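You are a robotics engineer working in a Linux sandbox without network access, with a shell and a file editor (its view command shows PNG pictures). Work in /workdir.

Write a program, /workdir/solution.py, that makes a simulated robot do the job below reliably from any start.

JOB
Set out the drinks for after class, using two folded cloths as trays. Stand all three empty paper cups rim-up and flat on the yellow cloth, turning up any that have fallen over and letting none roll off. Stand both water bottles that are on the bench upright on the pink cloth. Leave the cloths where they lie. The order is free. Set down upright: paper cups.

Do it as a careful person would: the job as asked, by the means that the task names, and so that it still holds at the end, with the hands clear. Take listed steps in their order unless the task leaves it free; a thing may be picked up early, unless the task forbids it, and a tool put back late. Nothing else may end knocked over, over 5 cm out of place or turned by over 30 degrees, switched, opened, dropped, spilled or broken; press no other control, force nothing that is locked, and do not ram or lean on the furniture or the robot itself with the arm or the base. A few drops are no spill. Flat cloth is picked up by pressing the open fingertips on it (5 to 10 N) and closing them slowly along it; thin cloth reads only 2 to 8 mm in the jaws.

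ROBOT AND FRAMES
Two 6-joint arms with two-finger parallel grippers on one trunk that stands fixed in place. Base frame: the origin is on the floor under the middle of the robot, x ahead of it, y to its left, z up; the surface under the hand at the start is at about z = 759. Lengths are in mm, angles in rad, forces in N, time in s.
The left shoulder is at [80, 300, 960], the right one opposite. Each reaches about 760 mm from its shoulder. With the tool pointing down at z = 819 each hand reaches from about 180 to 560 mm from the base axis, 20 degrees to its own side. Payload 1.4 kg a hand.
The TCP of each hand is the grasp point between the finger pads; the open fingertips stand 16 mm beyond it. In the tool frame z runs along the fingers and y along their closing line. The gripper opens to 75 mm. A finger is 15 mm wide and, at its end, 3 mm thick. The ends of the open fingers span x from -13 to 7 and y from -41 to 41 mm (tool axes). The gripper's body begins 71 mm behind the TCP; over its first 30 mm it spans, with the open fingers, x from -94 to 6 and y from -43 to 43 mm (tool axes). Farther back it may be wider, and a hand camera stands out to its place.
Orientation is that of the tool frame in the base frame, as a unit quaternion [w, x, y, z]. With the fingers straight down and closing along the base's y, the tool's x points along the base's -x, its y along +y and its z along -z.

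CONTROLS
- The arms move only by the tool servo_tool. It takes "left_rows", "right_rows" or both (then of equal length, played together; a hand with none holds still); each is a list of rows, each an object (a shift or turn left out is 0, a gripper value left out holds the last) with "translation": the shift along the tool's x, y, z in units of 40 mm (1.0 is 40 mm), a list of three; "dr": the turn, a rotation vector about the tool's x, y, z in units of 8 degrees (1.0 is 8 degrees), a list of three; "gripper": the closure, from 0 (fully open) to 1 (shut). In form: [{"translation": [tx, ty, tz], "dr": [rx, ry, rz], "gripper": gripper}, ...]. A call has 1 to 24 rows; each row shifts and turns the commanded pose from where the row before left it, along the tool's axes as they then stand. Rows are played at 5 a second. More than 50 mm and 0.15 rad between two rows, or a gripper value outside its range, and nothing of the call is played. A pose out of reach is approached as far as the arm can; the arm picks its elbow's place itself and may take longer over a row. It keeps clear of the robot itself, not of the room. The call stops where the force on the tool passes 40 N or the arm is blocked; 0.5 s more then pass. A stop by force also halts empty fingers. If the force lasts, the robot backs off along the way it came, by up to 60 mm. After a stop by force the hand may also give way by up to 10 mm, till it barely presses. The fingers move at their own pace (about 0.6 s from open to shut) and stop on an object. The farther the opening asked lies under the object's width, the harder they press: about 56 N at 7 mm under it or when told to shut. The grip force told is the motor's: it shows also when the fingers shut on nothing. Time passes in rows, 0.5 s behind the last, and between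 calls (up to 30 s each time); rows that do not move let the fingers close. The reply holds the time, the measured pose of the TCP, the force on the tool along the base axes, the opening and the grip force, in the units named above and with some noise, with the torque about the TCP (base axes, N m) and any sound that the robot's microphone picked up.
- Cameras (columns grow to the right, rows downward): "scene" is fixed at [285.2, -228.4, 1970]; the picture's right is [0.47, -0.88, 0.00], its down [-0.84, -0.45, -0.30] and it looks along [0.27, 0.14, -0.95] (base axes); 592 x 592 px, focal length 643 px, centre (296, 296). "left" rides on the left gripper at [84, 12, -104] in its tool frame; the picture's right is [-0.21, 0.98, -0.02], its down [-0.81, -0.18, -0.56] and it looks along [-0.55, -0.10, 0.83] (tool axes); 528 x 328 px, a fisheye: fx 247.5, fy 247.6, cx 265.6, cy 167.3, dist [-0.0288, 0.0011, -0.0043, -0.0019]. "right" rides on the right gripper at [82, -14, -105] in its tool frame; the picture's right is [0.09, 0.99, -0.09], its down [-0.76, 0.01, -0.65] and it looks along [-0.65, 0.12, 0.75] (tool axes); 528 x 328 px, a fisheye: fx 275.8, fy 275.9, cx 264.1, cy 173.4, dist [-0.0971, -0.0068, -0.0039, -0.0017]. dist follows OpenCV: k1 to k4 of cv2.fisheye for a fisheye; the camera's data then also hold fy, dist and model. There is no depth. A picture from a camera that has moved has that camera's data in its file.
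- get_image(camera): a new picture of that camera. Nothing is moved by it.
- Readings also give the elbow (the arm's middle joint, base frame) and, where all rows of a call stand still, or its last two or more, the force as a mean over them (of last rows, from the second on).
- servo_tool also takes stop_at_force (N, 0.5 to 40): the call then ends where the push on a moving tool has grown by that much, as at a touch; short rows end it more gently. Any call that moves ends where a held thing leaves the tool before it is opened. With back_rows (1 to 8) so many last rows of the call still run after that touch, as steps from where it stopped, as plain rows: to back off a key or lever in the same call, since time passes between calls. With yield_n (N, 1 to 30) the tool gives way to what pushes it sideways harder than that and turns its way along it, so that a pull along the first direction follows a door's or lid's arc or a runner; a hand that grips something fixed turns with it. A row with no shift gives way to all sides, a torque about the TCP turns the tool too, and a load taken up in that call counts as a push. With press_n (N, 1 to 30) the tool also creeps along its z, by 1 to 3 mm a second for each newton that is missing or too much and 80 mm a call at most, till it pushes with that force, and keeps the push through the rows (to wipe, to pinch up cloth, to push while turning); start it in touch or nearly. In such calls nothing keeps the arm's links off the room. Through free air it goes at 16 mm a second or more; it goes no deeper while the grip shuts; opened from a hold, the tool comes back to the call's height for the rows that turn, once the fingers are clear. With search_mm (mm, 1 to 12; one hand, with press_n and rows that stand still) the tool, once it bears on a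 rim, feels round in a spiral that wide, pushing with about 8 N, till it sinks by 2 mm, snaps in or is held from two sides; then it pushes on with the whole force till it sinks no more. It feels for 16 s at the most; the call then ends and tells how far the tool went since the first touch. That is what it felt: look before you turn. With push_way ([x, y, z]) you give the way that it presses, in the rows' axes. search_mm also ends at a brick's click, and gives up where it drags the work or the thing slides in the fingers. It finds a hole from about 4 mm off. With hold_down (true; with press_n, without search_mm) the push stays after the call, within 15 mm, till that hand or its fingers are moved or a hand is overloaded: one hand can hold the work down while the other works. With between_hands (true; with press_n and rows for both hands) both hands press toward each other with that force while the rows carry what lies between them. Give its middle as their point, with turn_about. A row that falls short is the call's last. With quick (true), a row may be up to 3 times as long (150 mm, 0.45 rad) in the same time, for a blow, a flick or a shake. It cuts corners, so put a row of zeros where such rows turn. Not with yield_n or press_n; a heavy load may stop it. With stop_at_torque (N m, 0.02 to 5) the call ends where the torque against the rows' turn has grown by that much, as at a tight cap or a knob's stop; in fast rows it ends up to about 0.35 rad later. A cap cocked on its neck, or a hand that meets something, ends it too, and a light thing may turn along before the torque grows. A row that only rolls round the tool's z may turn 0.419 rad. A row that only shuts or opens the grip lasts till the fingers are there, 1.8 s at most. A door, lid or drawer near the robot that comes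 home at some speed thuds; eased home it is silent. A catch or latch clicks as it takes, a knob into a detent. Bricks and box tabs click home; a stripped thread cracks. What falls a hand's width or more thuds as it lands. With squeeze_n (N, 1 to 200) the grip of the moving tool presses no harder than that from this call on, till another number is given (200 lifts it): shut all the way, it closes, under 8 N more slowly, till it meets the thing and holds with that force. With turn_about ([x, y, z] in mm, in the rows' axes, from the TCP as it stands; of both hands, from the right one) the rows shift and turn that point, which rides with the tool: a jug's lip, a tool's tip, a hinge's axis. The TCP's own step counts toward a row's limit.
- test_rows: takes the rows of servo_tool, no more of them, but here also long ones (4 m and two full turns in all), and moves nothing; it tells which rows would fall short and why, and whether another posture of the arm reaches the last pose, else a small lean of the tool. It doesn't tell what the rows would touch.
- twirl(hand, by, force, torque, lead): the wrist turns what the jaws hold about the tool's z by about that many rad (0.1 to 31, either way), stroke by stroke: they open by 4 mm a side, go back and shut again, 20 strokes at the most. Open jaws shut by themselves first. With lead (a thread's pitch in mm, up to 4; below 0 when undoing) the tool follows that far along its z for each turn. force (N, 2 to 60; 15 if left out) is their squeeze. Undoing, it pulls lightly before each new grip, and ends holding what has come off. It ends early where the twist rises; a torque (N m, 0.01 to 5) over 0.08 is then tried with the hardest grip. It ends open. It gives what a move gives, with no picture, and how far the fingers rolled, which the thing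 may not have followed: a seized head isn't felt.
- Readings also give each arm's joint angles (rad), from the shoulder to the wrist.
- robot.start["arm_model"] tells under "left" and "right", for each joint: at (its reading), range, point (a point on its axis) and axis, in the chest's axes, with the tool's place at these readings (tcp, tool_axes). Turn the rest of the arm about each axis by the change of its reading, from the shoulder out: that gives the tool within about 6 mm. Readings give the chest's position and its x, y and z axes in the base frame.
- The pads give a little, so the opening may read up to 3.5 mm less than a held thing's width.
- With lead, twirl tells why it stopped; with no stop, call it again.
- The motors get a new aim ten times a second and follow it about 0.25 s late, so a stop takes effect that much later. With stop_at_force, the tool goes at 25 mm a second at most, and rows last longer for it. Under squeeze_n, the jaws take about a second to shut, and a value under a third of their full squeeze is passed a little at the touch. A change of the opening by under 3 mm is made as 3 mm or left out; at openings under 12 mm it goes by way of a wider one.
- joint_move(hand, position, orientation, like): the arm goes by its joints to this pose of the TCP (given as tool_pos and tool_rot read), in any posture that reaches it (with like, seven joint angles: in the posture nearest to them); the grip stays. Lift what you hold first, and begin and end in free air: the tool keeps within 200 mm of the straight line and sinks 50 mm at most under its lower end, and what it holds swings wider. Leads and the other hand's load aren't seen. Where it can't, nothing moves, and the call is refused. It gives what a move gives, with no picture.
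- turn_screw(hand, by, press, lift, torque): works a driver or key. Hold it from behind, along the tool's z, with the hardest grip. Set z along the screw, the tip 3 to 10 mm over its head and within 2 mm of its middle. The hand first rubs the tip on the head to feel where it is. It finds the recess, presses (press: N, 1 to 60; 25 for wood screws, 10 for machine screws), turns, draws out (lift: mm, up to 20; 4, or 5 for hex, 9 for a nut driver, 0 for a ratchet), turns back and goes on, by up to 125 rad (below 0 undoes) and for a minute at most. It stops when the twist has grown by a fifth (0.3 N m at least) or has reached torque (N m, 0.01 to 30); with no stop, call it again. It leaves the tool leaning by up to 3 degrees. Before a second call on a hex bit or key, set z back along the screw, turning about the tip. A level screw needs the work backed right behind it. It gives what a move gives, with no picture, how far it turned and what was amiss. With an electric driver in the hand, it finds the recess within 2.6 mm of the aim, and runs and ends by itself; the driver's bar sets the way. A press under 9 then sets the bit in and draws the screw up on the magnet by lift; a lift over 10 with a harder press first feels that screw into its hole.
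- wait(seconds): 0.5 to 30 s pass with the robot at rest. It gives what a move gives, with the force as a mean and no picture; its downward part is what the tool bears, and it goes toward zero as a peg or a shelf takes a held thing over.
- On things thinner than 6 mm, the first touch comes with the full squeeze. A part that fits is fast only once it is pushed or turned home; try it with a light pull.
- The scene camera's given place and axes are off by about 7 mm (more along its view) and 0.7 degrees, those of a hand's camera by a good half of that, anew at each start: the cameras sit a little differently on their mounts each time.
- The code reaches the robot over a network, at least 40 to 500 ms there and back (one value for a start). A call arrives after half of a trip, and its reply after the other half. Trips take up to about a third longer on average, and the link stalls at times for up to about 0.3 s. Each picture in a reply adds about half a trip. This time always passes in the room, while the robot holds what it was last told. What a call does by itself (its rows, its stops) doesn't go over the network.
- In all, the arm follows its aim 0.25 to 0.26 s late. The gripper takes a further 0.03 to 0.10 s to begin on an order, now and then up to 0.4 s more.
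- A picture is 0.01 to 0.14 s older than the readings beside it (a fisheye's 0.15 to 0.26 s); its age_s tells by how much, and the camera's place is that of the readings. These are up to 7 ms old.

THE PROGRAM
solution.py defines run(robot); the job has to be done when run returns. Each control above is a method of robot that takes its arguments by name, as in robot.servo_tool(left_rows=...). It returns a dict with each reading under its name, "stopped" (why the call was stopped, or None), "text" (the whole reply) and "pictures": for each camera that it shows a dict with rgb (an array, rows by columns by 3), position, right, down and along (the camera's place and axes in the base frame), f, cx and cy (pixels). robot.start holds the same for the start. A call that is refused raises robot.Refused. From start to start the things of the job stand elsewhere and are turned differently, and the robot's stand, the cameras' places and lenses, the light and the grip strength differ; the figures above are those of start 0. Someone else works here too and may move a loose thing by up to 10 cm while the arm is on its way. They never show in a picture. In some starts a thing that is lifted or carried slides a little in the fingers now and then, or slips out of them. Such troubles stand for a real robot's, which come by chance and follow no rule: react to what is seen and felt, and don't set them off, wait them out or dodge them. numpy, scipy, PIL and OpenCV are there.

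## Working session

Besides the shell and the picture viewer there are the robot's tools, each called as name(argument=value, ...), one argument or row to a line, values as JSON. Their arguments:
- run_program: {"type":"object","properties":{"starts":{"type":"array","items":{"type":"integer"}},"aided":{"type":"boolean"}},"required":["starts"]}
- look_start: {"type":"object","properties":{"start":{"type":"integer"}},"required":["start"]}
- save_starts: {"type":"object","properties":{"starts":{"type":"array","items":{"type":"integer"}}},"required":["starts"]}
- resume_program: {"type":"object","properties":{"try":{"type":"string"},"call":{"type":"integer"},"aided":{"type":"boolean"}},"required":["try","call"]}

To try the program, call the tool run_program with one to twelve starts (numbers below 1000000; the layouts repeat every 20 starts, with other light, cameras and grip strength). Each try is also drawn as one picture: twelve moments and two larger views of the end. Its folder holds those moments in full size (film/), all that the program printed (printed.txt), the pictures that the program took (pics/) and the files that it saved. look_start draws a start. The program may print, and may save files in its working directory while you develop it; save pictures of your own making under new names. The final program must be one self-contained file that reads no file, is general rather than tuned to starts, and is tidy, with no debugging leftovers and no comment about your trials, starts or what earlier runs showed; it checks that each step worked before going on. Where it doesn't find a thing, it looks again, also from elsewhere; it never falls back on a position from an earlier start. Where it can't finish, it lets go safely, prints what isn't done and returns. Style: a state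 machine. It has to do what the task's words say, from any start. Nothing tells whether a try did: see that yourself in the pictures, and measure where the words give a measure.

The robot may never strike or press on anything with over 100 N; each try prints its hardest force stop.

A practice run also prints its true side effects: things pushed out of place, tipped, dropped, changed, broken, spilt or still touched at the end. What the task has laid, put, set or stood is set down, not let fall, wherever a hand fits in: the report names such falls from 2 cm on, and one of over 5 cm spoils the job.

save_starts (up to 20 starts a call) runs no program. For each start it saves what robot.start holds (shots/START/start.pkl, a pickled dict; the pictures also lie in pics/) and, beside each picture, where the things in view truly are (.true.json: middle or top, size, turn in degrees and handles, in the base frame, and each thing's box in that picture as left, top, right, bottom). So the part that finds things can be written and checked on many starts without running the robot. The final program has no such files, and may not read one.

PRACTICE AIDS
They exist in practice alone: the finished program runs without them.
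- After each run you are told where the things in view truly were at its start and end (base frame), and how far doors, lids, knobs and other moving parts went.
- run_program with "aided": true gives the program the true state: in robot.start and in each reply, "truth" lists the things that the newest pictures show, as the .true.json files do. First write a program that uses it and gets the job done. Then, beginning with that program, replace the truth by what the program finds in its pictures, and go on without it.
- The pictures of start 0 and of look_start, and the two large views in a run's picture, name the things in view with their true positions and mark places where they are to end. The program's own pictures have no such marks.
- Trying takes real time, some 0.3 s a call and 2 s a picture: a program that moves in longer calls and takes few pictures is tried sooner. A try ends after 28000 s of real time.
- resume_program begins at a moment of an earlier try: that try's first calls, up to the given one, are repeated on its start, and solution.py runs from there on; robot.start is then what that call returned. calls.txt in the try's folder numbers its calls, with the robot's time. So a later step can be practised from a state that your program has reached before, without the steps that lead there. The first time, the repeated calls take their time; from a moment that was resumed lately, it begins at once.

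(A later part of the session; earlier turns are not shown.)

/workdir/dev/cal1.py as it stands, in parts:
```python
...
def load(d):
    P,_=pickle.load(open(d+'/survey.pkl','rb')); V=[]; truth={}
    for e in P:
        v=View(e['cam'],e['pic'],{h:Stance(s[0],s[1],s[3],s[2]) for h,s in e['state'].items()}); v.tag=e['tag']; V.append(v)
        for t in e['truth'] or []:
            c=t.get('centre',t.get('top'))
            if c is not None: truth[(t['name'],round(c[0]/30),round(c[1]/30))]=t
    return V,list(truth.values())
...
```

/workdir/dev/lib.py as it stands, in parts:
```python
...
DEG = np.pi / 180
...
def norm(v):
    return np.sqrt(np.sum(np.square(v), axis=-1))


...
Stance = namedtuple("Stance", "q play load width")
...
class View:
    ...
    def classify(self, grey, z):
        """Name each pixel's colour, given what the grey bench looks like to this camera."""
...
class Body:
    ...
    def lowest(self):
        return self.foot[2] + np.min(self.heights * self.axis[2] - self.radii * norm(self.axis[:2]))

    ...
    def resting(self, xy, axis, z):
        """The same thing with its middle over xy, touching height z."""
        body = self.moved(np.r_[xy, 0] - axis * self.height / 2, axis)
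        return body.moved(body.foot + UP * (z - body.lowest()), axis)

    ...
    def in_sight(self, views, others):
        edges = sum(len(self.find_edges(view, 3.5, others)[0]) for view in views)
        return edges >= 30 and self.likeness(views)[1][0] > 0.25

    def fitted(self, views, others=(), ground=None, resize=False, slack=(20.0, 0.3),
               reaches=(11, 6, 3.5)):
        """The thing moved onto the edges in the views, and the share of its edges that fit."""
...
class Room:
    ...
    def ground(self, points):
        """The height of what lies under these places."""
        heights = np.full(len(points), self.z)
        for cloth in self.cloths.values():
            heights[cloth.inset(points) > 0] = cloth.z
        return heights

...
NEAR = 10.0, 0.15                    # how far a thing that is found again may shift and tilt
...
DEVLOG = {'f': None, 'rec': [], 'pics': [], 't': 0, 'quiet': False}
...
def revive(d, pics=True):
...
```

run_program(
  starts=[418,1409,2416,3413,4412,5417,6411,7408,8402,9405],
  aided=true,
)

```text
start 418: the program ran to its end; ended at 700 s after 434 calls; force stops 0; side effects: none; picture: runs/020_start418/film.png
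truly, at the start (base frame, mm): paper cup middle [817.0, 92.0, 799.0], turned -71.0 degrees; folded cleaning cloth middle [562.0, 232.0, 771.0]; paper cup middle [453.0, -370.0, 799.0], turned -46.0 degrees; paper cup middle [613.0, -186.0, 821.0], turned 67.0 degrees; water bottle middle [731.0, 53.0, 868.0], turned -109.0 degrees; folded cleaning cloth middle [378.0, -39.0, 771.0]; water bottle middle [553.0, -256.0, 868.0], turned -34.0 degrees; chalk block middle [340.0, -355.0, 804.0], turned -22.0 degrees; lid middle [553.0, -256.0, 971.0], turned -34.0 degrees; storage box middle [656.0, -432.0, 840.0], turned 72.0 degrees; cream box front latch middle [704.0, -283.0, 913.0], turned to 30.0 degrees (shut 0.0, open 100.0); grey lid handle middle [382.0, -628.0, 778.0], slid to -0.0 (shut 0.0, open 12.0); box lid middle [382.0, -628.0, 772.0], turned -80.0 degrees; cream box rear latch middle [606.0, -589.0, 903.0], turned to 80.0 degrees (shut 0.0, open 100.0); silver collar handle middle [754.0, -196.0, 773.0], turned to -0.0 degrees (shut 0.0, open 42.0); spring collar middle [747.0, -175.0, 770.0], turned 143.0 degrees
truly, at the end (base frame, mm): paper cup middle [609.0, 236.0, 837.0], turned -62.0 degrees; folded cleaning cloth middle [562.0, 232.0, 769.0]; paper cup middle [508.0, 271.0, 836.0], turned 20.0 degrees; paper cup middle [529.0, 167.0, 837.0], turned 140.0 degrees; water bottle middle [337.0, -60.0, 879.0], turned -180.0 degrees; folded cleaning cloth middle [378.0, -39.0, 769.0]; water bottle middle [422.0, -18.0, 876.0], turned 30.0 degrees; chalk block middle [340.0, -355.0, 804.0], turned -22.0 degrees; cream box rear latch middle [606.0, -589.0, 903.0], turned to 80.0 degrees (shut 0.0, open 100.0); lid middle [333.0, -57.0, 982.0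], turned -180.0 degrees; grey lid handle middle [382.0, -628.0, 778.0], slid to -0.0 (shut 0.0, open 12.0); box lid middle [382.0, -628.0, 772.0], turned -80.0 degrees; storage box middle [656.0, -432.0, 840.0], turned 72.0 degrees; cream box front latch middle [704.0, -283.0, 913.0], turned to 30.0 degrees (shut 0.0, open 100.0); lid middle [426.0, -20.0, 979.0], turned 30.0 degrees; sponge middle [126.0, -560.0, 777.0]
truly, parts that move: cream box front latch turns from 0 (shut) to 100 (open) degrees: 30 at the start, 30 to 30 on the way, 30 at the end; grey lid handle slides from 0 (shut) to 12 (open) mm: -0 at the start, -0 to -0 on the way, -0 at the end; cream box rear latch turns from 0 (shut) to 100 (open) degrees: 80 at the start, 80 to 80 on the way, 80 at the end; silver collar handle turns from 0 (shut) to 42 (open) degrees: -0 at the start, -0 to -0 on the way, -0 at the end; silver collar handle turns from 0 (shut) to 42 (open) degrees: -0 at the start, -0 to -0 on the way, -0 at the end; silver collar handle turns from 0 (shut) to 42 (open) degrees: -0 at the start, -0 to -0 on the way, -0 at the end; silver collar handle turns from 0 (shut) to 42 (open) degrees: -0.1 at the start, -0.1 to -0.1 on the way, -0.1 at the end; silver collar handle turns from 0 (shut) to 42 (open) degrees: 0 at the start, 0 to 0 on the way, 0 at the end
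Done: 3 of 3 cups stand on the yellow cloth.
Done: 2 of 2 bottles stand on the pink cloth.
END [('b', 2.5, 16), ('c', 1.1, 2), ('c', 2.1, 0), ('b', 2.3, 13), ('c', 1.7, 6)]
transfers 7 surveys 2 stops 0 real 1011 cpu 109 MB 280

start 1409: the program ran to its end; ended at 607 s after 380 calls; force stops 0; side effects: none; picture: runs/020_start1409/film.png
truly, at the start (base frame, mm): paper cup middle [566.0, 345.0, 791.0], turned 55.0 degrees; folded cleaning cloth middle [345.0, 411.0, 763.0]; paper cup middle [743.0, -114.0, 792.0], turned -168.0 degrees; paper cup middle [672.0, 120.0, 810.0], turned -128.0 degrees; water bottle middle [651.0, 309.0, 860.0], turned 16.0 degrees; folded cleaning cloth middle [392.0, 94.0, 763.0]; water bottle middle [670.0, -20.0, 860.0], turned -7.0 degrees; chalk block middle [591.0, -309.0, 796.0], turned -42.0 degrees; sponge middle [674.0, -506.0, 770.0]; lid middle [670.0, -20.0, 963.0], turned -7.0 degrees; plate post middle [591.0, 810.0, 838.0], turned -132.0 degrees
truly, at the end (base frame, mm): paper cup middle [300.0, 389.0, 826.0], turned -34.0 degrees; folded cleaning cloth middle [345.0, 411.0, 762.0]; paper cup middle [405.0, 377.0, 824.0], turned -18.0 degrees; paper cup middle [369.0, 476.0, 825.0], turned -114.0 degrees; water bottle middle [396.0, 134.0, 872.0], turned -8.0 degrees; folded cleaning cloth middle [392.0, 93.0, 762.0]; water bottle middle [388.0, 42.0, 868.0], turned 30.0 degrees; lid middle [396.0, 130.0, 976.0], turned -8.0 degrees; lid middle [387.0, 43.0, 971.0], turned 30.0 degrees; chalk block middle [591.0, -309.0, 796.0], turned -42.0 degrees
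truly, parts that move: silver collar handle turns from 0 (shut) to 42 (open) degrees: -0 at the start, -0 to -0 on the way, -0 at the end; silver collar handle turns from 0 (shut) to 42 (open) degrees: -0 at the start, -0 to -0 on the way, -0 at the end; silver collar handle turns from 0 (shut) to 42 (open) degrees: 0 at the start, 0 to 0 on the way, 0 at the end; silver collar handle turns from 0 (shut) to 42 (open) degrees: -0 at the start, -0 to -0 on the way, -0 at the end; cream box front latch turns from 0 (shut) to 100 (open) degrees: 30 at the start, 30 to 30 on the way, 30 at the end; silver collar handle turns from 0 (shut) to 42 (open) degrees: -0 at the start, -0 to -0 on the way, -0 at the end; grey lid handle slides from 0 (shut) to 12 (open) mm: -0 at the start, -0 to -0 on the way, -0 at the end; silver collar handle turns from 0 (shut) to 42 (open) degrees: -0 at the start, -0 to -0 on the way, -0 at the end
Done: 3 of 3 cups stand on the yellow cloth.
Done: 2 of 2 bottles stand on the pink cloth.
END [('c', 0.8, 2), ('c', 2.8, 3), ('b', 2.0, 18), ('c', 1.4, 0), ('b', 1.1, 12)]
transfers 6 surveys 2 stops 0 real 797 cpu 61 MB 282

start 2416: the program ran to its end; ended at 590 s after 383 calls; force stops 0; side effects: none; picture: runs/020_start2416/film.png
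truly, at the start (base frame, mm): paper cup middle [550.0, 122.0, 802.0], turned -13.0 degrees; folded cleaning cloth middle [409.0, -89.0, 772.0]; paper cup middle [697.0, -377.0, 802.0], turned -108.0 degrees; paper cup middle [623.0, -37.0, 817.0], turned -52.0 degrees; water bottle middle [639.0, 140.0, 869.0], turned -11.0 degrees; folded cleaning cloth middle [402.0, 215.0, 772.0]; water bottle middle [617.0, -283.0, 869.0], turned 121.0 degrees; lid middle [617.0, -283.0, 973.0], turned 121.0 degrees; chalk block middle [588.0, -494.0, 783.0], turned 16.0 degrees; lid middle [639.0, 140.0, 973.0], turned -11.0 degrees
truly, at the end (base frame, mm): paper cup middle [347.0, -56.0, 832.0], turned -61.0 degrees; folded cleaning cloth middle [410.0, -88.0, 771.0]; paper cup middle [450.0, -33.0, 830.0], turned 28.0 degrees; paper cup middle [420.0, -133.0, 833.0], turned -62.0 degrees; water bottle middle [369.0, 247.0, 881.0], turned -6.0 degrees; folded cleaning cloth middle [402.0, 215.0, 771.0]; water bottle middle [433.0, 199.0, 878.0], turned -149.0 degrees; lid middle [367.0, 248.0, 984.0], turned -6.0 degrees; lid middle [435.0, 200.0, 981.0], turned -149.0 degrees; chalk block middle [588.0, -494.0, 783.0], turned 16.0 degrees
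truly, parts that move: silver collar handle turns from 0 (shut) to 42 (open) degrees: -0 at the start, -0 to -0 on the way, -0 at the end; silver collar handle turns from 0 (shut) to 42 (open) degrees: -0 at the start, -0 to -0 on the way, -0 at the end; silver collar handle turns from 0 (shut) to 42 (open) degrees: -0 at the start, -0 to -0 on the way, -0 at the end; silver collar handle turns from 0 (shut) to 42 (open) degrees: -0 at the start, -0 to -0 on the way, -0 at the end; cream box front latch turns from 0 (shut) to 100 (open) degrees: 30 at the start, 30 to 30 on the way, 30 at the end; silver collar handle turns from 0 (shut) to 42 (open) degrees: 0 at the start, 0 to 0 on the way, 0 at the end; grey lid handle slides from 0 (shut) to 12 (open) mm: -0 at the start, -0 to -0 on the way, -0 at the end; silver collar handle turns from 0 (shut) to 42 (open) degrees: -0 at the start, -0 to -0 on the way, -0 at the end
Done: 3 of 3 cups stand on the yellow cloth.
Done: 2 of 2 bottles stand on the pink cloth.
END [('b', 1.2, 16), ('c', 1.4, 1), ('b', 1.4, 22), ('c', 1.7, 1), ('c', 2.0, 5)]
transfers 6 surveys 2 stops 0 real 863 cpu 99 MB 286

start 3413: the program ran to its end; ended at 522 s after 341 calls; force stops 0; side effects: none; picture: runs/020_start3413/film.png
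truly, at the start (base frame, mm): paper cup middle [729.0, 231.0, 826.0], turned 174.0 degrees; folded cleaning cloth middle [446.0, 27.0, 779.0]; paper cup middle [458.0, -136.0, 804.0], turned -149.0 degrees; paper cup middle [724.0, 23.0, 825.0], turned -21.0 degrees; water bottle middle [653.0, 250.0, 876.0], turned 167.0 degrees; folded cleaning cloth middle [481.0, 360.0, 779.0]; water bottle middle [503.0, -215.0, 876.0], turned -146.0 degrees; lid middle [503.0, -215.0, 979.0], turned -146.0 degrees; chalk block middle [655.0, -325.0, 789.0], turned -35.0 degrees; lid middle [653.0, 250.0, 979.0], turned 167.0 degrees; sponge middle [618.0, -600.0, 786.0]
truly, at the end (base frame, mm): paper cup middle [461.0, 94.0, 841.0], turned 137.0 degrees; folded cleaning cloth middle [447.0, 27.0, 778.0]; paper cup middle [508.0, 4.0, 841.0], turned -4.0 degrees; paper cup middle [407.0, 6.0, 842.0], turned -60.0 degrees; water bottle middle [470.0, 402.0, 888.0], turned -173.0 degrees; folded cleaning cloth middle [482.0, 360.0, 778.0]; water bottle middle [495.0, 311.0, 884.0], turned -70.0 degrees; lid middle [468.0, 399.0, 992.0], turned -173.0 degrees; lid middle [492.0, 306.0, 987.0], turned -70.0 degrees; chalk block middle [655.0, -325.0, 789.0], turned -35.0 degrees; sponge middle [618.0, -600.0, 786.0]
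truly, parts that move: silver collar handle turns from 0 (shut) to 42 (open) degrees: -0 at the start, -0 to -0 on the way, -0 at the end; silver collar handle turns from 0 (shut) to 42 (open) degrees: -0 at the start, -0 to -0 on the way, -0 at the end; silver collar handle turns from 0 (shut) to 42 (open) degrees: -0 at the start, -0 to -0 on the way, -0 at the end; silver collar handle turns from 0 (shut) to 42 (open) degrees: -0 at the start, -0 to -0 on the way, -0 at the end; cream box front latch turns from 0 (shut) to 100 (open) degrees: 30 at the start, 30 to 30 on the way, 30 at the end; grey lid handle slides from 0 (shut) to 12 (open) mm: -0 at the start, -0 to -0 on the way, -0 at the end; silver collar handle turns from 0 (shut) to 42 (open) degrees: 0 at the start, 0 to 0 on the way, 0 at the end; silver collar handle turns from 0 (shut) to 42 (open) degrees: -0 at the start, -0 to -0 on the way, -0 at the end
Done: 3 of 3 cups stand on the yellow cloth.
Done: 2 of 2 bottles stand on the pink cloth.
END [('b', 2.3, 14), ('c', 0.8, 6), ('c', 1.5, 9), ('c', 1.9, 5), ('b', 3.4, 11)]
transfers 5 surveys 2 stops 0 real 740 cpu 56 MB 284

start 4412: the program ran to its end; ended at 720 s after 459 calls; force stops 0; side effects: none; picture: runs/020_start4412/film.png
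truly, at the start (base frame, mm): 
truly, at the end (base frame, mm): 
truly, parts that move: cream box front latch turns from 0 (shut) to 100 (open) degrees: 30 at the start, 30 to 30 on the way, 30 at the end; silver collar handle turns from 0 (shut) to 42 (open) degrees: -0 at the start, -0 to -0 on the way, -0 at the end; silver collar handle turns from 0 (shut) to 42 (open) degrees: -0 at the start, -0 to -0 on the way, -0 at the end; silver collar handle turns from 0 (shut) to 42 (open) degrees: -0 at the start, -0 to -0 on the way, -0 at the end; silver collar handle turns from 0 (shut) to 42 (open) degrees: 0 at the start, 0 to 0 on the way, 0 at the end; silver collar handle turns from 0 (shut) to 42 (open) degrees: -0 at the start, -0 to -0 on the way, -0 at the end
Done: 3 of 3 cups stand on the yellow cloth.
Done: 2 of 2 bottles stand on the pink cloth.
END [('c', 0.9, 6), ('b', 2.8, 21), ('b', 2.2, 14), ('c', 1.4, 4), ('c', 2.2, 8)]
transfers 8 surveys 2 stops 0 real 1106 cpu 124 MB 284

start 5417: the program ran to its end; ended at 513 s after 349 calls; force stops 0; side effects: none; picture: runs/020_start5417/film.png
truly, at the start (base frame, mm): paper cup middle [544.0, 397.0, 797.0], turned 81.0 degrees; folded cleaning cloth middle [370.0, 24.0, 767.0]; paper cup middle [546.0, -72.0, 797.0], turned -158.0 degrees; paper cup middle [658.0, 22.0, 814.0], turned 60.0 degrees; water bottle middle [628.0, 337.0, 864.0], turned 43.0 degrees; folded cleaning cloth middle [327.0, 419.0, 767.0]; water bottle middle [517.0, -167.0, 864.0], turned 180.0 degrees; lid middle [517.0, -167.0, 967.0], turned 180.0 degrees; chalk block middle [642.0, -232.0, 777.0], turned 31.0 degrees; plate post middle [575.0, 775.0, 842.0], turned -67.0 degrees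; sponge middle [653.0, -579.0, 774.0]; cream box front latch middle [777.0, -189.0, 910.0], turned to 30.0 degrees (shut 0.0, open 100.0); lid middle [628.0, 337.0, 967.0], turned 43.0 degrees
truly, at the end (base frame, mm): paper cup middle [431.0, -15.0, 828.0], turned 136.0 degrees; folded cleaning cloth middle [370.0, 23.0, 765.0]; paper cup middle [396.0, 91.0, 828.0], turned 109.0 degrees; paper cup middle [326.0, 6.0, 829.0], turned 30.0 degrees; water bottle middle [293.0, 434.0, 877.0], turned 39.0 degrees; folded cleaning cloth middle [327.0, 419.0, 766.0]; water bottle middle [374.0, 405.0, 872.0], turned -108.0 degrees; lid middle [376.0, 407.0, 976.0], turned -108.0 degrees; lid middle [303.0, 435.0, 980.0], turned 39.0 degrees
truly, parts that move: cream box front latch turns from 0 (shut) to 100 (open) degrees: 30 at the start, 30 to 30 on the way, 30 at the end; silver collar handle turns from 0 (shut) to 42 (open) degrees: -0 at the start, -0 to -0 on the way, -0 at the end; silver collar handle turns from 0 (shut) to 42 (open) degrees: -0 at the start, -0 to -0 on the way, -0 at the end; silver collar handle turns from 0 (shut) to 42 (open) degrees: 0 at the start, 0 to 0 on the way, 0 at the end; silver collar handle turns from 0 (shut) to 42 (open) degrees: -0 at the start, -0 to -0 on the way, -0 at the end; silver collar handle turns from 0 (shut) to 42 (open) degrees: -0 at the start, -0 to -0 on the way, -0 at the end
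Done: 3 of 3 cups stand on the yellow cloth.
Done: 2 of 2 bottles stand on the pink cloth.
END [('c', 1.4, 2), ('c', 1.9, 0), ('c', 1.7, -2), ('b', 1.3, 13), ('b', 5.9, 15)]
transfers 5 surveys 2 stops 0 real 736 cpu 58 MB 282

start 6411: the program ran to its end; ended at 640 s after 385 calls; force stops 0; side effects: none; picture: runs/020_start6411/film.png
truly, at the start (base frame, mm): paper cup middle [620.0, 285.0, 789.0], turned -16.0 degrees; folded cleaning cloth middle [463.0, 407.0, 760.0]; paper cup middle [438.0, -82.0, 789.0], turned -82.0 degrees; paper cup middle [626.0, 36.0, 806.0], turned 87.0 degrees; water bottle middle [670.0, 133.0, 857.0], turned -73.0 degrees; folded cleaning cloth middle [439.0, 78.0, 760.0]; water bottle middle [527.0, -71.0, 857.0], turned -65.0 degrees; lid middle [527.0, -71.0, 961.0], turned -65.0 degrees; chalk block middle [673.0, -239.0, 771.0], turned -19.0 degrees; lid middle [670.0, 133.0, 961.0], turned -73.0 degrees; silver collar handle middle [829.0, 305.0, 773.0], turned to -0.0 degrees (shut 0.0, open 42.0); spring collar middle [822.0, 325.0, 768.0], turned 145.0 degrees
truly, at the end (base frame, mm): paper cup middle [482.0, 479.0, 820.0], turned -70.0 degrees; folded cleaning cloth middle [463.0, 408.0, 759.0]; paper cup middle [528.0, 381.0, 819.0], turned -118.0 degrees; paper cup middle [419.0, 391.0, 819.0], turned 147.0 degrees; water bottle middle [475.0, 106.0, 869.0], turned -103.0 degrees; folded cleaning cloth middle [439.0, 78.0, 759.0]; water bottle middle [399.0, 50.0, 865.0], turned -50.0 degrees; lid middle [474.0, 105.0, 973.0], turned -103.0 degrees; lid middle [394.0, 46.0, 969.0], turned -50.0 degrees
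truly, parts that move: silver collar handle turns from 0 (shut) to 42 (open) degrees: -0 at the start, -0 to -0 on the way, -0 at the end; silver collar handle turns from 0 (shut) to 42 (open) degrees: -0 at the start, -0 to -0 on the way, -0 at the end; silver collar handle turns from 0 (shut) to 42 (open) degrees: -0 at the start, -0 to -0 on the way, -0 at the end; cream box front latch turns from 0 (shut) to 100 (open) degrees: 30 at the start, 30 to 30 on the way, 30 at the end; silver collar handle turns from 0 (shut) to 42 (open) degrees: -0 at the start, -0 to -0 on the way, -0 at the end; silver collar handle turns from 0 (shut) to 42 (open) degrees: 0 at the start, 0 to 0 on the way, 0 at the end
Done: 3 of 3 cups stand on the yellow cloth.
Done: 2 of 2 bottles stand on the pink cloth.
END [('c', 3.0, -1), ('c', 2.0, 2), ('b', 3.1, 18), ('c', 1.5, 7), ('b', 0.8, 17)]
transfers 6 surveys 2 stops 0 real 881 cpu 66 MB 283

start 7408: the program ran to its end; ended at 798 s after 419 calls; force stops 0; side effects: none; picture: runs/020_start7408/film.png
truly, at the start (base frame, mm): paper cup middle [625.0, 137.0, 794.0], turned -115.0 degrees; folded cleaning cloth middle [396.0, -7.0, 768.0]; paper cup middle [776.0, -117.0, 794.0], turned -30.0 degrees; paper cup middle [742.0, -32.0, 818.0], turned 66.0 degrees; water bottle middle [726.0, 112.0, 865.0], turned -4.0 degrees; folded cleaning cloth middle [527.0, 341.0, 768.0]; water bottle middle [729.0, -231.0, 865.0], turned 100.0 degrees; chalk block middle [610.0, -365.0, 801.0], turned -10.0 degrees; lid middle [729.0, -231.0, 968.0], turned 100.0 degrees; lid middle [726.0, 112.0, 968.0], turned -4.0 degrees
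truly, at the end (base frame, mm): paper cup middle [442.0, 5.0, 833.0], turned 27.0 degrees; folded cleaning cloth middle [397.0, -7.0, 766.0]; paper cup middle [368.0, -68.0, 832.0], turned 73.0 degrees; paper cup middle [340.0, 31.0, 833.0], turned 125.0 degrees; water bottle middle [533.0, 298.0, 879.0], turned 16.0 degrees; folded cleaning cloth middle [527.0, 341.0, 767.0]; water bottle middle [520.0, 390.0, 873.0], turned -145.0 degrees; lid middle [522.0, 393.0, 976.0], turned -145.0 degrees; lid middle [533.0, 297.0, 983.0], turned 16.0 degrees; chalk block middle [610.0, -365.0, 801.0], turned -10.0 degrees
truly, parts that move: silver collar handle turns from 0 (shut) to 42 (open) degrees: -0 at the start, -0 to -0 on the way, -0 at the end; silver collar handle turns from 0 (shut) to 42 (open) degrees: -0 at the start, -0 to -0 on the way, -0 at the end; silver collar handle turns from 0 (shut) to 42 (open) degrees: -0 at the start, -0 to -0 on the way, -0 at the end; cream box front latch turns from 0 (shut) to 100 (open) degrees: 30 at the start, 30 to 30 on the way, 30 at the end; grey lid handle slides from 0 (shut) to 12 (open) mm: -0 at the start, -0 to -0 on the way, -0 at the end; silver collar handle turns from 0 (shut) to 42 (open) degrees: -0 at the start, -0 to -0 on the way, -0 at the end; silver collar handle turns from 0 (shut) to 42 (open) degrees: 0 at the start, 0 to 0 on the way, 0 at the end
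Done: 3 of 3 cups stand on the yellow cloth.
Done: 2 of 2 bottles stand on the pink cloth.
END [('b', 2.2, 17), ('c', 2.1, 4), ('c', 2.2, 7), ('c', 0.7, 6), ('b', 0.4, 19)]
transfers 7 surveys 2 stops 0 real 1118 cpu 109 MB 283

start 8402: the program ran to its end; ended at 617 s after 422 calls; force stops 0; side effects: none; picture: runs/020_start8402/film.png
truly, at the start (base frame, mm): paper cup middle [675.0, 181.0, 793.0], turned 8.0 degrees; folded cleaning cloth middle [438.0, 408.0, 765.0]; paper cup middle [614.0, -279.0, 793.0], turned 48.0 degrees; paper cup middle [602.0, -5.0, 813.0], turned -2.0 degrees; water bottle middle [562.0, 224.0, 862.0], turned 84.0 degrees; folded cleaning cloth middle [444.0, 2.0, 765.0]; water bottle middle [504.0, -176.0, 862.0], turned 46.0 degrees; chalk block middle [479.0, -420.0, 786.0], turned 5.0 degrees; lid middle [504.0, -176.0, 966.0], turned 46.0 degrees; lid middle [562.0, 224.0, 966.0], turned 84.0 degrees; cream box front latch middle [755.0, -149.0, 908.0], turned to 30.0 degrees (shut 0.0, open 100.0); grey lid handle middle [761.0, -483.0, 773.0], slid to -0.0 (shut 0.0, open 12.0); box lid middle [761.0, -483.0, 767.0], turned -40.0 degrees; silver collar handle middle [801.0, 167.0, 779.0], turned to -0.0 degrees (shut 0.0, open 42.0); spring collar middle [799.0, 188.0, 773.0], turned 132.0 degrees; sponge middle [579.0, -696.0, 772.0]
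truly, at the end (base frame, mm): paper cup middle [508.0, 395.0, 828.0], turned 55.0 degrees; folded cleaning cloth middle [438.0, 408.0, 764.0]; paper cup middle [402.0, 378.0, 829.0], turned 169.0 degrees; paper cup middle [442.0, 474.0, 828.0], turned 75.0 degrees; water bottle middle [461.0, 38.0, 874.0], turned 60.0 degrees; folded cleaning cloth middle [444.0, 2.0, 764.0]; water bottle middle [420.0, -42.0, 871.0], turned 67.0 degrees; chalk block middle [479.0, -420.0, 786.0], turned 5.0 degrees; lid middle [420.0, -45.0, 974.0], turned 67.0 degrees; lid middle [459.0, 39.0, 978.0], turned 60.0 degrees
truly, parts that move: cream box front latch turns from 0 (shut) to 100 (open) degrees: 30 at the start, 30 to 30 on the way, 30 at the end; grey lid handle slides from 0 (shut) to 12 (open) mm: -0 at the start, -0 to -0 on the way, -0 at the end; silver collar handle turns from 0 (shut) to 42 (open) degrees: -0 at the start, -0 to -0 on the way, -0 at the end; silver collar handle turns from 0 (shut) to 42 (open) degrees: -0 at the start, -0 to -0 on the way, 0 at the end; silver collar handle turns from 0 (shut) to 42 (open) degrees: -0 at the start, -0 to -0 on the way, -0 at the end; silver collar handle turns from 0 (shut) to 42 (open) degrees: -0 at the start, -0 to -0 on the way, -0 at the end; silver collar handle turns from 0 (shut) to 42 (open) degrees: 0 at the start, 0 to 0 on the way, 0 at the end
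Done: 3 of 3 cups stand on the yellow cloth.
Done: 2 of 2 bottles stand on the pink cloth.
END [('b', 2.1, 16), ('c', 0.5, 2), ('b', 0.9, 17), ('c', 0.9, 6), ('c', 1.4, 0)]
transfers 7 surveys 2 stops 0 real 949 cpu 117 MB 283

start 9405: the program ran to its end; ended at 736 s after 498 calls; force stops 0; side effects: none; picture: runs/020_start9405/film.png
truly, at the start (base frame, mm): paper cup middle [696.0, -5.0, 790.0], turned -9.0 degrees; folded cleaning cloth middle [335.0, -134.0, 763.0]; paper cup middle [454.0, -131.0, 806.0], turned -129.0 degrees; paper cup middle [639.0, -152.0, 806.0], turned -147.0 degrees; water bottle middle [588.0, 17.0, 860.0], turned -73.0 degrees; folded cleaning cloth middle [407.0, 342.0, 763.0]; water bottle middle [501.0, -204.0, 860.0], turned -126.0 degrees; lid middle [501.0, -204.0, 963.0], turned -126.0 degrees; chalk block middle [548.0, -444.0, 796.0], turned -9.0 degrees; lid middle [588.0, 17.0, 963.0], turned -73.0 degrees; cream box front latch middle [803.0, -257.0, 905.0], turned to 30.0 degrees (shut 0.0, open 100.0); sponge middle [537.0, -685.0, 769.0]; silver collar handle middle [781.0, 144.0, 776.0], turned to -0.0 degrees (shut 0.0, open 42.0); spring collar middle [778.0, 165.0, 770.0], turned 137.0 degrees
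truly, at the end (base frame, mm): paper cup middle [391.0, -106.0, 821.0], turned 79.0 degrees; folded cleaning cloth middle [335.0, -134.0, 761.0]; paper cup middle [298.0, -80.0, 819.0], turned -97.0 degrees; paper cup middle [327.0, -184.0, 822.0], turned -111.0 degrees; water bottle middle [455.0, 357.0, 871.0], turned -39.0 degrees; folded cleaning cloth middle [408.0, 342.0, 761.0]; water bottle middle [360.0, 323.0, 868.0], turned -59.0 degrees; lid middle [354.0, 321.0, 971.0], turned -59.0 degrees; lid middle [458.0, 358.0, 975.0], turned -39.0 degrees; chalk block middle [548.0, -444.0, 796.0], turned -9.0 degrees
truly, parts that move: cream box front latch turns from 0 (shut) to 100 (open) degrees: 30 at the start, 30 to 30 on the way, 30 at the end; silver collar handle turns from 0 (shut) to 42 (open) degrees: -0 at the start, -0 to -0 on the way, -0 at the end; silver collar handle turns from 0 (shut) to 42 (open) degrees: -0 at the start, -0 to -0 on the way, -0 at the end; silver collar handle turns from 0 (shut) to 42 (open) degrees: -0 at the start, -0 to -0 on the way, -0 at the end; silver collar handle turns from 0 (shut) to 42 (open) degrees: -0 at the start, -0 to -0 on the way, -0 at the end; silver collar handle turns from 0 (shut) to 42 (open) degrees: 0 at the start, 0 to 0 on the way, 0 at the end; grey lid handle slides from 0 (shut) to 12 (open) mm: -0 at the start, -0 to -0 on the way, -0 at the end; silver collar handle turns from 0 (shut) to 42 (open) degrees: -0 at the start, -0 to -0 on the way, -0 at the end
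Done: 3 of 3 cups stand on the yellow cloth.
Done: 2 of 2 bottles stand on the pink cloth.
END [('b', 1.5, 15), ('b', 3.6, 17), ('c', 1.4, 3), ('c', 1.5, 6), ('c', 1.0, 3)]
transfers 7 surveys 3 stops 0 real 1118 cpu 134 MB 288
```

```bash
cd /workdir; python3 dev/sum.py '020*' | sed -e 's/[a-z_]* ERR \[[^]]*\] tilt [0-9]* *//g' | grep -v "^ *look\|^$\| T \|^\[[0-9]\] == survey" | cut -c1-150; python3 dev/sum.py '020_start4412' | grep " T "|cut -c1-130; for s in 5417 2416; do echo; grep -v "locate\|again cup" runs/020_start$s/log.txt | sed -e 's/  */ /g' | awk '/TRANSFER bottle/{n++; buf=""} /TRANSFER cup/{if(buf!="")last=buf; skip=1} /TRANSFER bottle/{skip=0} !skip{buf=buf"\n"$0} END{print buf}' | sed -n '/== carry/,/== withdraw/p' | grep -v "vs truth.*8[0-3][0-9]\.0\]$" | cut -c1-170; done
```

```text
## 020_start418
[249] carry cup [6.61 -4.46 -19.67] 16.91 tilt 98.65 low -5.97 share 0.39 0.71 like 0.63 look 10
[263] let_go cup [-18.83 10.1 -2.12] 5.41 tilt 82.79 low -0.18 share 0.39 0.77 like 0.75 look 11
[317] carry cup [4.99 -3.76 -6.62] 0.6 tilt 83.35 low -7.0 share 0.8 0.8 like 0.82 [317] NOTE shifted cup [451. -371.54 800.61] [4.99 -3.76 -6.62]
[336] withdraw cup [-4.22 3.13 5.46] 0.7 tilt 83.21 low -1.39 share 0.7 0.7 like 0.8 [336] NOTE shifted cup [455.99 -375.3 793.99] [-4.22 3.13 5.46]
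[374] carry cup [1.9 7.36 -0.68] 4.88 tilt 4.65 low 39.9 share 0.82 0.82 like 0.94 look 22
[518] let_go cup [-6.93 -1.96 -2.15] 2.29 tilt 82.6 low -0.05 share 0.88 0.88 like 0.74 look 37
[585] == survey
## 020_start1409
[332] reach bottle [1.88 4.32 -7.25] 2.07 tilt 2.12 low -8.7 share 0.64 0.72 like 0.16 look 20
[332] NOTE shifted bottle [650.98 307.55 860.4 ] [1.88 4.32 -7.25]
[347] lift bottle [1.68 -1.54 9.36] 1.29 tilt 2.21 low 26.52 share 0.79 0.79 like 0.03 look 21
[488] == survey
## 020_start2416
[168] lift cup [-4.14 -6.59 -0.21] 1.15 tilt 82.14 low -0.52 share 0.93 0.93 like 0.95 [168] NOTE shifted cup [549.57 121.04 801.43] [-4.14 -6.59 -0.2
[316] let_go bottle [1.12 6.41 -2.84] 2.97 tilt 3.09 low 6.21 share 0.76 0.76 like 0.64 look 17
[355] lift cup [-4.06 1.11 -0.56] 6.97 tilt 82.72 low 29.13 share 0.46 0.53 like 0.28 look 21
[364] carry cup [-4.86 -0.3 -2.41] 1.51 tilt 83.0 low 26.85 share 0.4 0.4 like 0.39 look 22
[481] == survey
## 020_start3413
[403] let_go bottle [2.3 -8.33 -2.04] 1.38 tilt 1.94 low 9.15 share 0.81 0.81 like 1.0 look 29
[410] == survey
## 020_start4412
[211] reach bottle [2.62 3.52 -6.32] 1.83 tilt 2.1 low -7.64 share 0.53 0.65 like 0.22 look 8
[211] NOTE shifted bottle [625.95 294.52 864.65] [2.62 3.52 -6.32]
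[226] lift bottle [-1.61 -3.22 6.92] 1.99 tilt 1.24 low 31.48 share 0.76 0.76 like 0 look 9
[609] == survey
## 020_start5417
[364] NOTE shifted bottle [628.51 336.98 865.6 ] [0.21 -0.8 -6.27]
[364] reach bottle [3.48 8.33 -0.19] 5.03 tilt 4.73 low -8.98 share 0.68 0.76 like 0.63 look 27
[399] let_go bottle [8.29 5.56 1.31] 5.51 tilt 5.83 low 7.82 share 0.42 0.79 like 0.74 look 29
[404] == survey
## 020_start6411
[365] carry cup [-2.48 -7.54 7.66] 0.58 tilt 2.45 low 21.59 share 0.6 0.6 like 0.46 [365] NOTE shifted cup [481.16 480.02 821.16] [-2.48 -7.54 7.66]
[373] carry cup [2.39 6.69 -7.18] 0.51 tilt 2.94 low 14.16 share 0.93 0.93 like 0.92 [373] NOTE shifted cup [478.68 472.48 828.82] [2.39 6.69 -7.18]
[494] carry cup [-13.29 3.36 1.18] 3.26 tilt 2.24 low 14.55 share 0.58 0.58 like 0.38 [494] NOTE shifted cup [526.97 381.78 820.47] [-13.29 3.36 1.18]
[516] withdraw cup [13.15 -3.32 -1.25] 2.84 tilt 1.31 low 13.78 share 0.79 0.79 like 0.92 [516] NOTE shifted cup [513.69 385.14 821.65] [13.15 -3.32 -
[516] == survey
## 020_start7408
[359] lift cup [8.03 -6.01 -1.1 ] 2.41 tilt 84.38 low -2.33 share 0.81 0.81 like 0.59 [359] NOTE shifted cup [776.05 -113.22 796.3 ] [8.03 -6.01 -1.1 
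[662] == survey
## 020_start8402
[515] == survey
## 020_start9405
[300] let_go bottle [-6.63 -1.87 -2.82] 3.17 tilt 3.39 low 6.19 share 0.93 0.93 like 0.86 look 17
[442] lift cup [-1.34 0.33 -11.94] 15.64 tilt 98.38 low 2.73 share 0.39 0.65 like 0.35 look 34
[449] carry cup [7.54 -7.53 -26.8 ] 41.04 tilt 122.63 low -1.98 share 0.29 0.61 like 0.59 look 35
[467] let_go cup [-16.1 -0.37 -1.67] 2.49 tilt 82.75 low -1.45 share 0.77 0.77 like 0.45 look 36
[474] withdraw cup [-37.42 -1.36 2.29] 3.71 tilt 79.58 low -0.37 share 0.13 0.38 like 0.63 [474] NOTE doubt cup [514.09 -88.94 789.15]
[474] == survey
[575] survey cup [-36.23 -0.47 -0.01] 7.09 tilt 82.47 low -1.18 share 0.15 0.34 like 0.62 
[633] == survey
[116] T cup left rim [620 58 810] [-0.01 -0. 1. ] -> [395 80 821] up
[192] T bottle left cap [625 294 864] [-0. -0. 1.] -> [372 281 876 ] up
[251] T cup left foot [683 225 792] [0.67 -0.73 0.13] -> [470. -180. 794] [-0. -0.99 0.11]
[312] T bottle right cap [592 -214 864] [-0.01 0. 1. ] -> [545. -15. 864] up
[373] T bottle left cap [543 -15 865 ] [0. -0.01 1. ] -> [464 288 876] up
[434] T cup right rim [471 -179 792] [-0.02 -0.99 0.12] -> [439 -17 821] up
[493] T cup right foot [691 -190 793] [0.98 -0.16 0.13] -> [560. -30. 794] [0. 0.99 0.11]
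[551] T cup left rim [563 -30 793] [0.04 0.99 0.12] -> [339 -5.5 821] up

[379] == carry
[379] way 48 1721.59 16.34 18.49
[387] again bottle [-0.71 -0.36 0.19] 0.4 tilt 0.31 low 44.0 share 0.76 0.76 like 0
[387] vs truth [ 0.54 -1.24 -10.01] tilt 1 [813.0, 1027.0] [286.0, 435.0, 920.0]
[387] look 28
[387] again bottle [ 0.48 0.63 -1.18] 0.31 tilt 1.39 low 6.62 share 0.87 0.87 like 0.51
[387] vs truth [ 2.59 -2.01 1.26] tilt 1 [765.0, 980.0] [374.0, 405.0, 872.0]
[387] == set_down
[391] glide [-1.1 0.7 -0.3] rot [ 0.2 -0.2 0.3] q [ 0.8 -0.52 2.32 0.67 -0.55 0.58]
[393] glide [-0.5 -0.3 0.8] rot [0.3 0. 0.1] q [ 0.79 -0.52 2.36 0.63 -0.54 0.58]
[393] down [-0.61 0.77 0.8 ]
[394] unloaded [-2.52 -0.83 -2.19]
[394] == let_go
[399] glide [ 0.7 -1.5 -1.3] rot [-0. 0.1 -0.2] q [ 0.88 -0.56 2.23 0.86 -0.59 0.67]
[399] again bottle [8.29 5.56 1.31] 5.51 tilt 5.83 low 7.82 share 0.42 0.79 like 0.74
[399] vs truth [ 1.45 3.23 -0.64] tilt 6 [766.0, 987.0] [293.0, 434.0, 877.0]
[399] look 29
[399] == withdraw

[293] == carry
[293] way 38 1243.11 12.34 12.34
[301] again bottle [ 1.55 -2.78 -0.21] 1.84 tilt 2.0 low 41.48 share 0.74 0.74 like 0
[301] vs truth [ 2.5 -3.78 1.51] tilt 2 [803.0, 1020.0] [436.0, 187.0, 911.0]
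[301] look 16
[301] again bottle [-1.53 0.58 0.29] 1.65 tilt 1.66 low 10.81 share 0.85 0.85 like 0.88
[301] vs truth [-1.78 0.8 0.66] tilt 1 [773.0, 988.0] [369.0, 247.0, 881.0]
[301] == set_down
[307] glide [-0.9 2.1 6. ] [-0.1 1.3 0.2] rot [ 0.3 -0.1 0.2] q [ 0.73 0.86 0.89 0.5 0.76 -0.49]
[309] glide [0.7 1.3 4.3] [-1.1 -0.3 2.9] rot [ 0.6 -0.4 -0. ] q [ 0.73 0.84 0.96 0.43 0.76 -0.49]
[309] down [0.14 1.74 2.92]
[311] unloaded [-2.57 -2.67 -0.96]
[311] == let_go
[316] glide [-4.2 -0.3 -9.9] rot [-1. 1.1 0.2] q [ 0.69 0.76 1. 0.55 0.79 -0.53]
[316] again bottle [ 1.12 6.41 -2.84] 2.97 tilt 3.09 low 6.21 share 0.76 0.76 like 0.64
[316] vs truth [ 3.31 -6.01 -0.23] tilt 2 [770.0, 985.0] [433.0, 199.0, 878.0]
[316] look 17
[316] == withdraw
```

```bash
cd /workdir && cat > dev/again1.py <<'EOF'
import sys,glob; sys.path.insert(0,'/workdir/dev')
from lib import *
import gzip
DEVLOG['quiet']=True
def back(o):
    if isinstance(o, dict): return {k: back(v) for k, v in o.items()}
    if isinstance(o, list): return [back(v) for v in o]
    if isinstance(o, tuple):
        if o[0] == '__S': return Stance(*o[1])
        x = object.__new__(globals()[o[1]]); x.__dict__.update(back(o[2])); return x
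    return o
def looks(d):
    J=revive(d,False); f=gzip.open(d+'/pics.pkl.gz')
    while f.peek(1):
        e=back(pickle.load(f))
        if e[1]!='stock':
            for v in e[5]: v.classify(J['greys'][v.camera], J['room'].z)
        yield J,e
if __name__=='__main__':
  rows=[]
  for d in sum([sorted(glob.glob('/workdir/runs/'+a)) for a in sys.argv[2:]],[]):
    R=[]; good=[]
    for J,(n,state,thing,seen,things,views,truth,tool) in looks(d):
        if state=='stock' or not truth: continue
        held=[seen] if state in('lift','carry') else []
        for t in things:
            others=[o for o in things if o is not t]+held
            T=[x for x in truth if x['name'].endswith(t.NAME)]
            if not T: continue
            x=min(T,key=lambda x:norm(t.middle-x['centre']))
            if norm(t.middle-x['centre'])>30 or not t.in_sight(views,others): continue
            g=J['room'].z if J['room'].ground(t.middle[None])[0]==J['room'].z and t.lowest()<J['room'].z+12 else t.lowest()
            t0=t.resting(t.middle[:2],t.axis,g)
            V=[(t,0),t.fitted(views,others,slack=NEAR),t0.fitted(views,others,g,slack=NEAR),t0.fitted(views,others,g,slack=(2,.02),reaches=(4,3.5))]
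            R.append((d.split('/')[-1],n,state,t.NAME,np.array([b.middle-x['centre'] for b,_ in V]),np.array([s for _,s in V]),np.array([b.tilt/DEG-x['tilt'] for b,_ in V])))
    if R:
        off=np.median([r[4][1] for r in R],0); rows+=[r[:4]+(r[4]-off,)+r[5:] for r in R]
  pickle.dump(rows,open(sys.argv[1],'wb'))
EOF
cd dev; export OMP_NUM_THREADS=1 OPENBLAS_NUM_THREADS=1; python3 again1.py /tmp/ag0.pkl '020*' & python3 again1.py /tmp/ag1.pkl '017*'; wait; cat > /tmp/ag.py <<'EOF'
import pickle,numpy as np
np.set_printoptions(suppress=True,precision=1,linewidth=200)
R=pickle.load(open('/tmp/ag0.pkl','rb'))+pickle.load(open('/tmp/ag1.pkl','rb'))
for name in('cup','bottle'):
  for lg in (0,1):
    r=[x for x in R if x[3]==name and (x[2]=='let_go')==lg]; E=np.linalg.norm([x[4] for x in r],axis=2); S=np.array([x[5] for x in r]); T=abs(np.array([x[6] for x in r])); k=np.arange(len(r)); print(name,lg,len(r))
    for nm,c in [('prior',0*k),('free',0*k+1),('ground',0*k+2),('stay',0*k+3)]+[('mix%.2f'%m,np.where(S[:,2]>S[:,3]+m,2,3)) for m in(.04,.08,.12)]:
        print('  ',nm,np.percentile(E[k,c],[50,90,99,100]),np.percentile(T[k,c],[50,90,99,100]))
EOF
python3 /tmp/ag.py
```

```text
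cup 0 1454
   prior [ 0.8  1.9  3.1 15.9] [0.3 0.6 1.6 4.7]
   free [ 0.9  2.   3.4 14.3] [0.4 0.9 1.7 9.1]
   ground [ 0.9  1.8  2.7 13.2] [0.3 0.9 1.4 9.5]
   stay [ 0.8  1.7  2.4 14.9] [0.3 0.7 1.3 4.9]
   mix0.04 [ 0.8  1.7  2.4 13.2] [0.3 0.7 1.3 9.5]
   mix0.08 [ 0.8  1.7  2.4 13.2] [0.3 0.7 1.3 9.5]
   mix0.12 [ 0.8  1.7  2.4 13.2] [0.3 0.7 1.3 9.5]
cup 1 304
   prior [ 1.   3.2  8.8 22.9] [0.3 0.8 1.9 2.5]
   free [ 0.9  2.   5.  17. ] [0.3 0.8 1.3 3.3]
   ground [ 1.   2.   3.7 16.6] [0.4 0.9 1.4 2. ]
   stay [ 1.   2.2  4.  22.4] [0.3 0.7 1.4 1.9]
   mix0.04 [ 1.   2.1  4.  15.3] [0.3 0.7 1.4 1.8]
   mix0.08 [ 1.   2.2  4.  15.3] [0.3 0.8 1.4 1.9]
   mix0.12 [ 1.   2.2  4.  22.4] [0.3 0.7 1.4 1.9]
bottle 0 927
   prior [1.1 3.  6.4 6.4] [0.3 0.9 1.6 2. ]
   free [ 1.2  2.6  6.7 13.3] [0.4 1.1 1.8 5.2]
   ground [1.3 3.2 6.1 6.5] [0.4 1.2 2.1 3.7]
   stay [1.2 2.9 6.4 6.6] [0.3 0.9 1.6 2. ]
   mix0.04 [1.2 2.6 6.4 6.6] [0.3 0.9 1.6 2.1]
   mix0.08 [1.2 2.6 6.4 6.6] [0.3 0.9 1.6 2. ]
   mix0.12 [1.2 2.9 6.4 6.6] [0.3 0.9 1.6 2. ]
bottle 1 201
   prior [ 1.5  4.9  8.6 12.2] [0.3 1.6 2.9 5.7]
   free [1.4 3.1 6.4 7.3] [0.4 1.1 1.9 2.1]
   ground [1.4 4.1 5.7 6.2] [0.5 1.3 2.2 2.4]
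   stay [ 1.3  3.7  7.4 11.2] [0.4 1.4 2.6 5.3]
   mix0.04 [1.3 3.6 5.7 6.5] [0.3 1.1 2.2 2.4]
   mix0.08 [1.3 3.6 5.7 6.5] [0.3 1.1 2.2 2.4]
   mix0.12 [1.3 3.6 6.1 6.5] [0.3 1.1 2.2 2.4]
```

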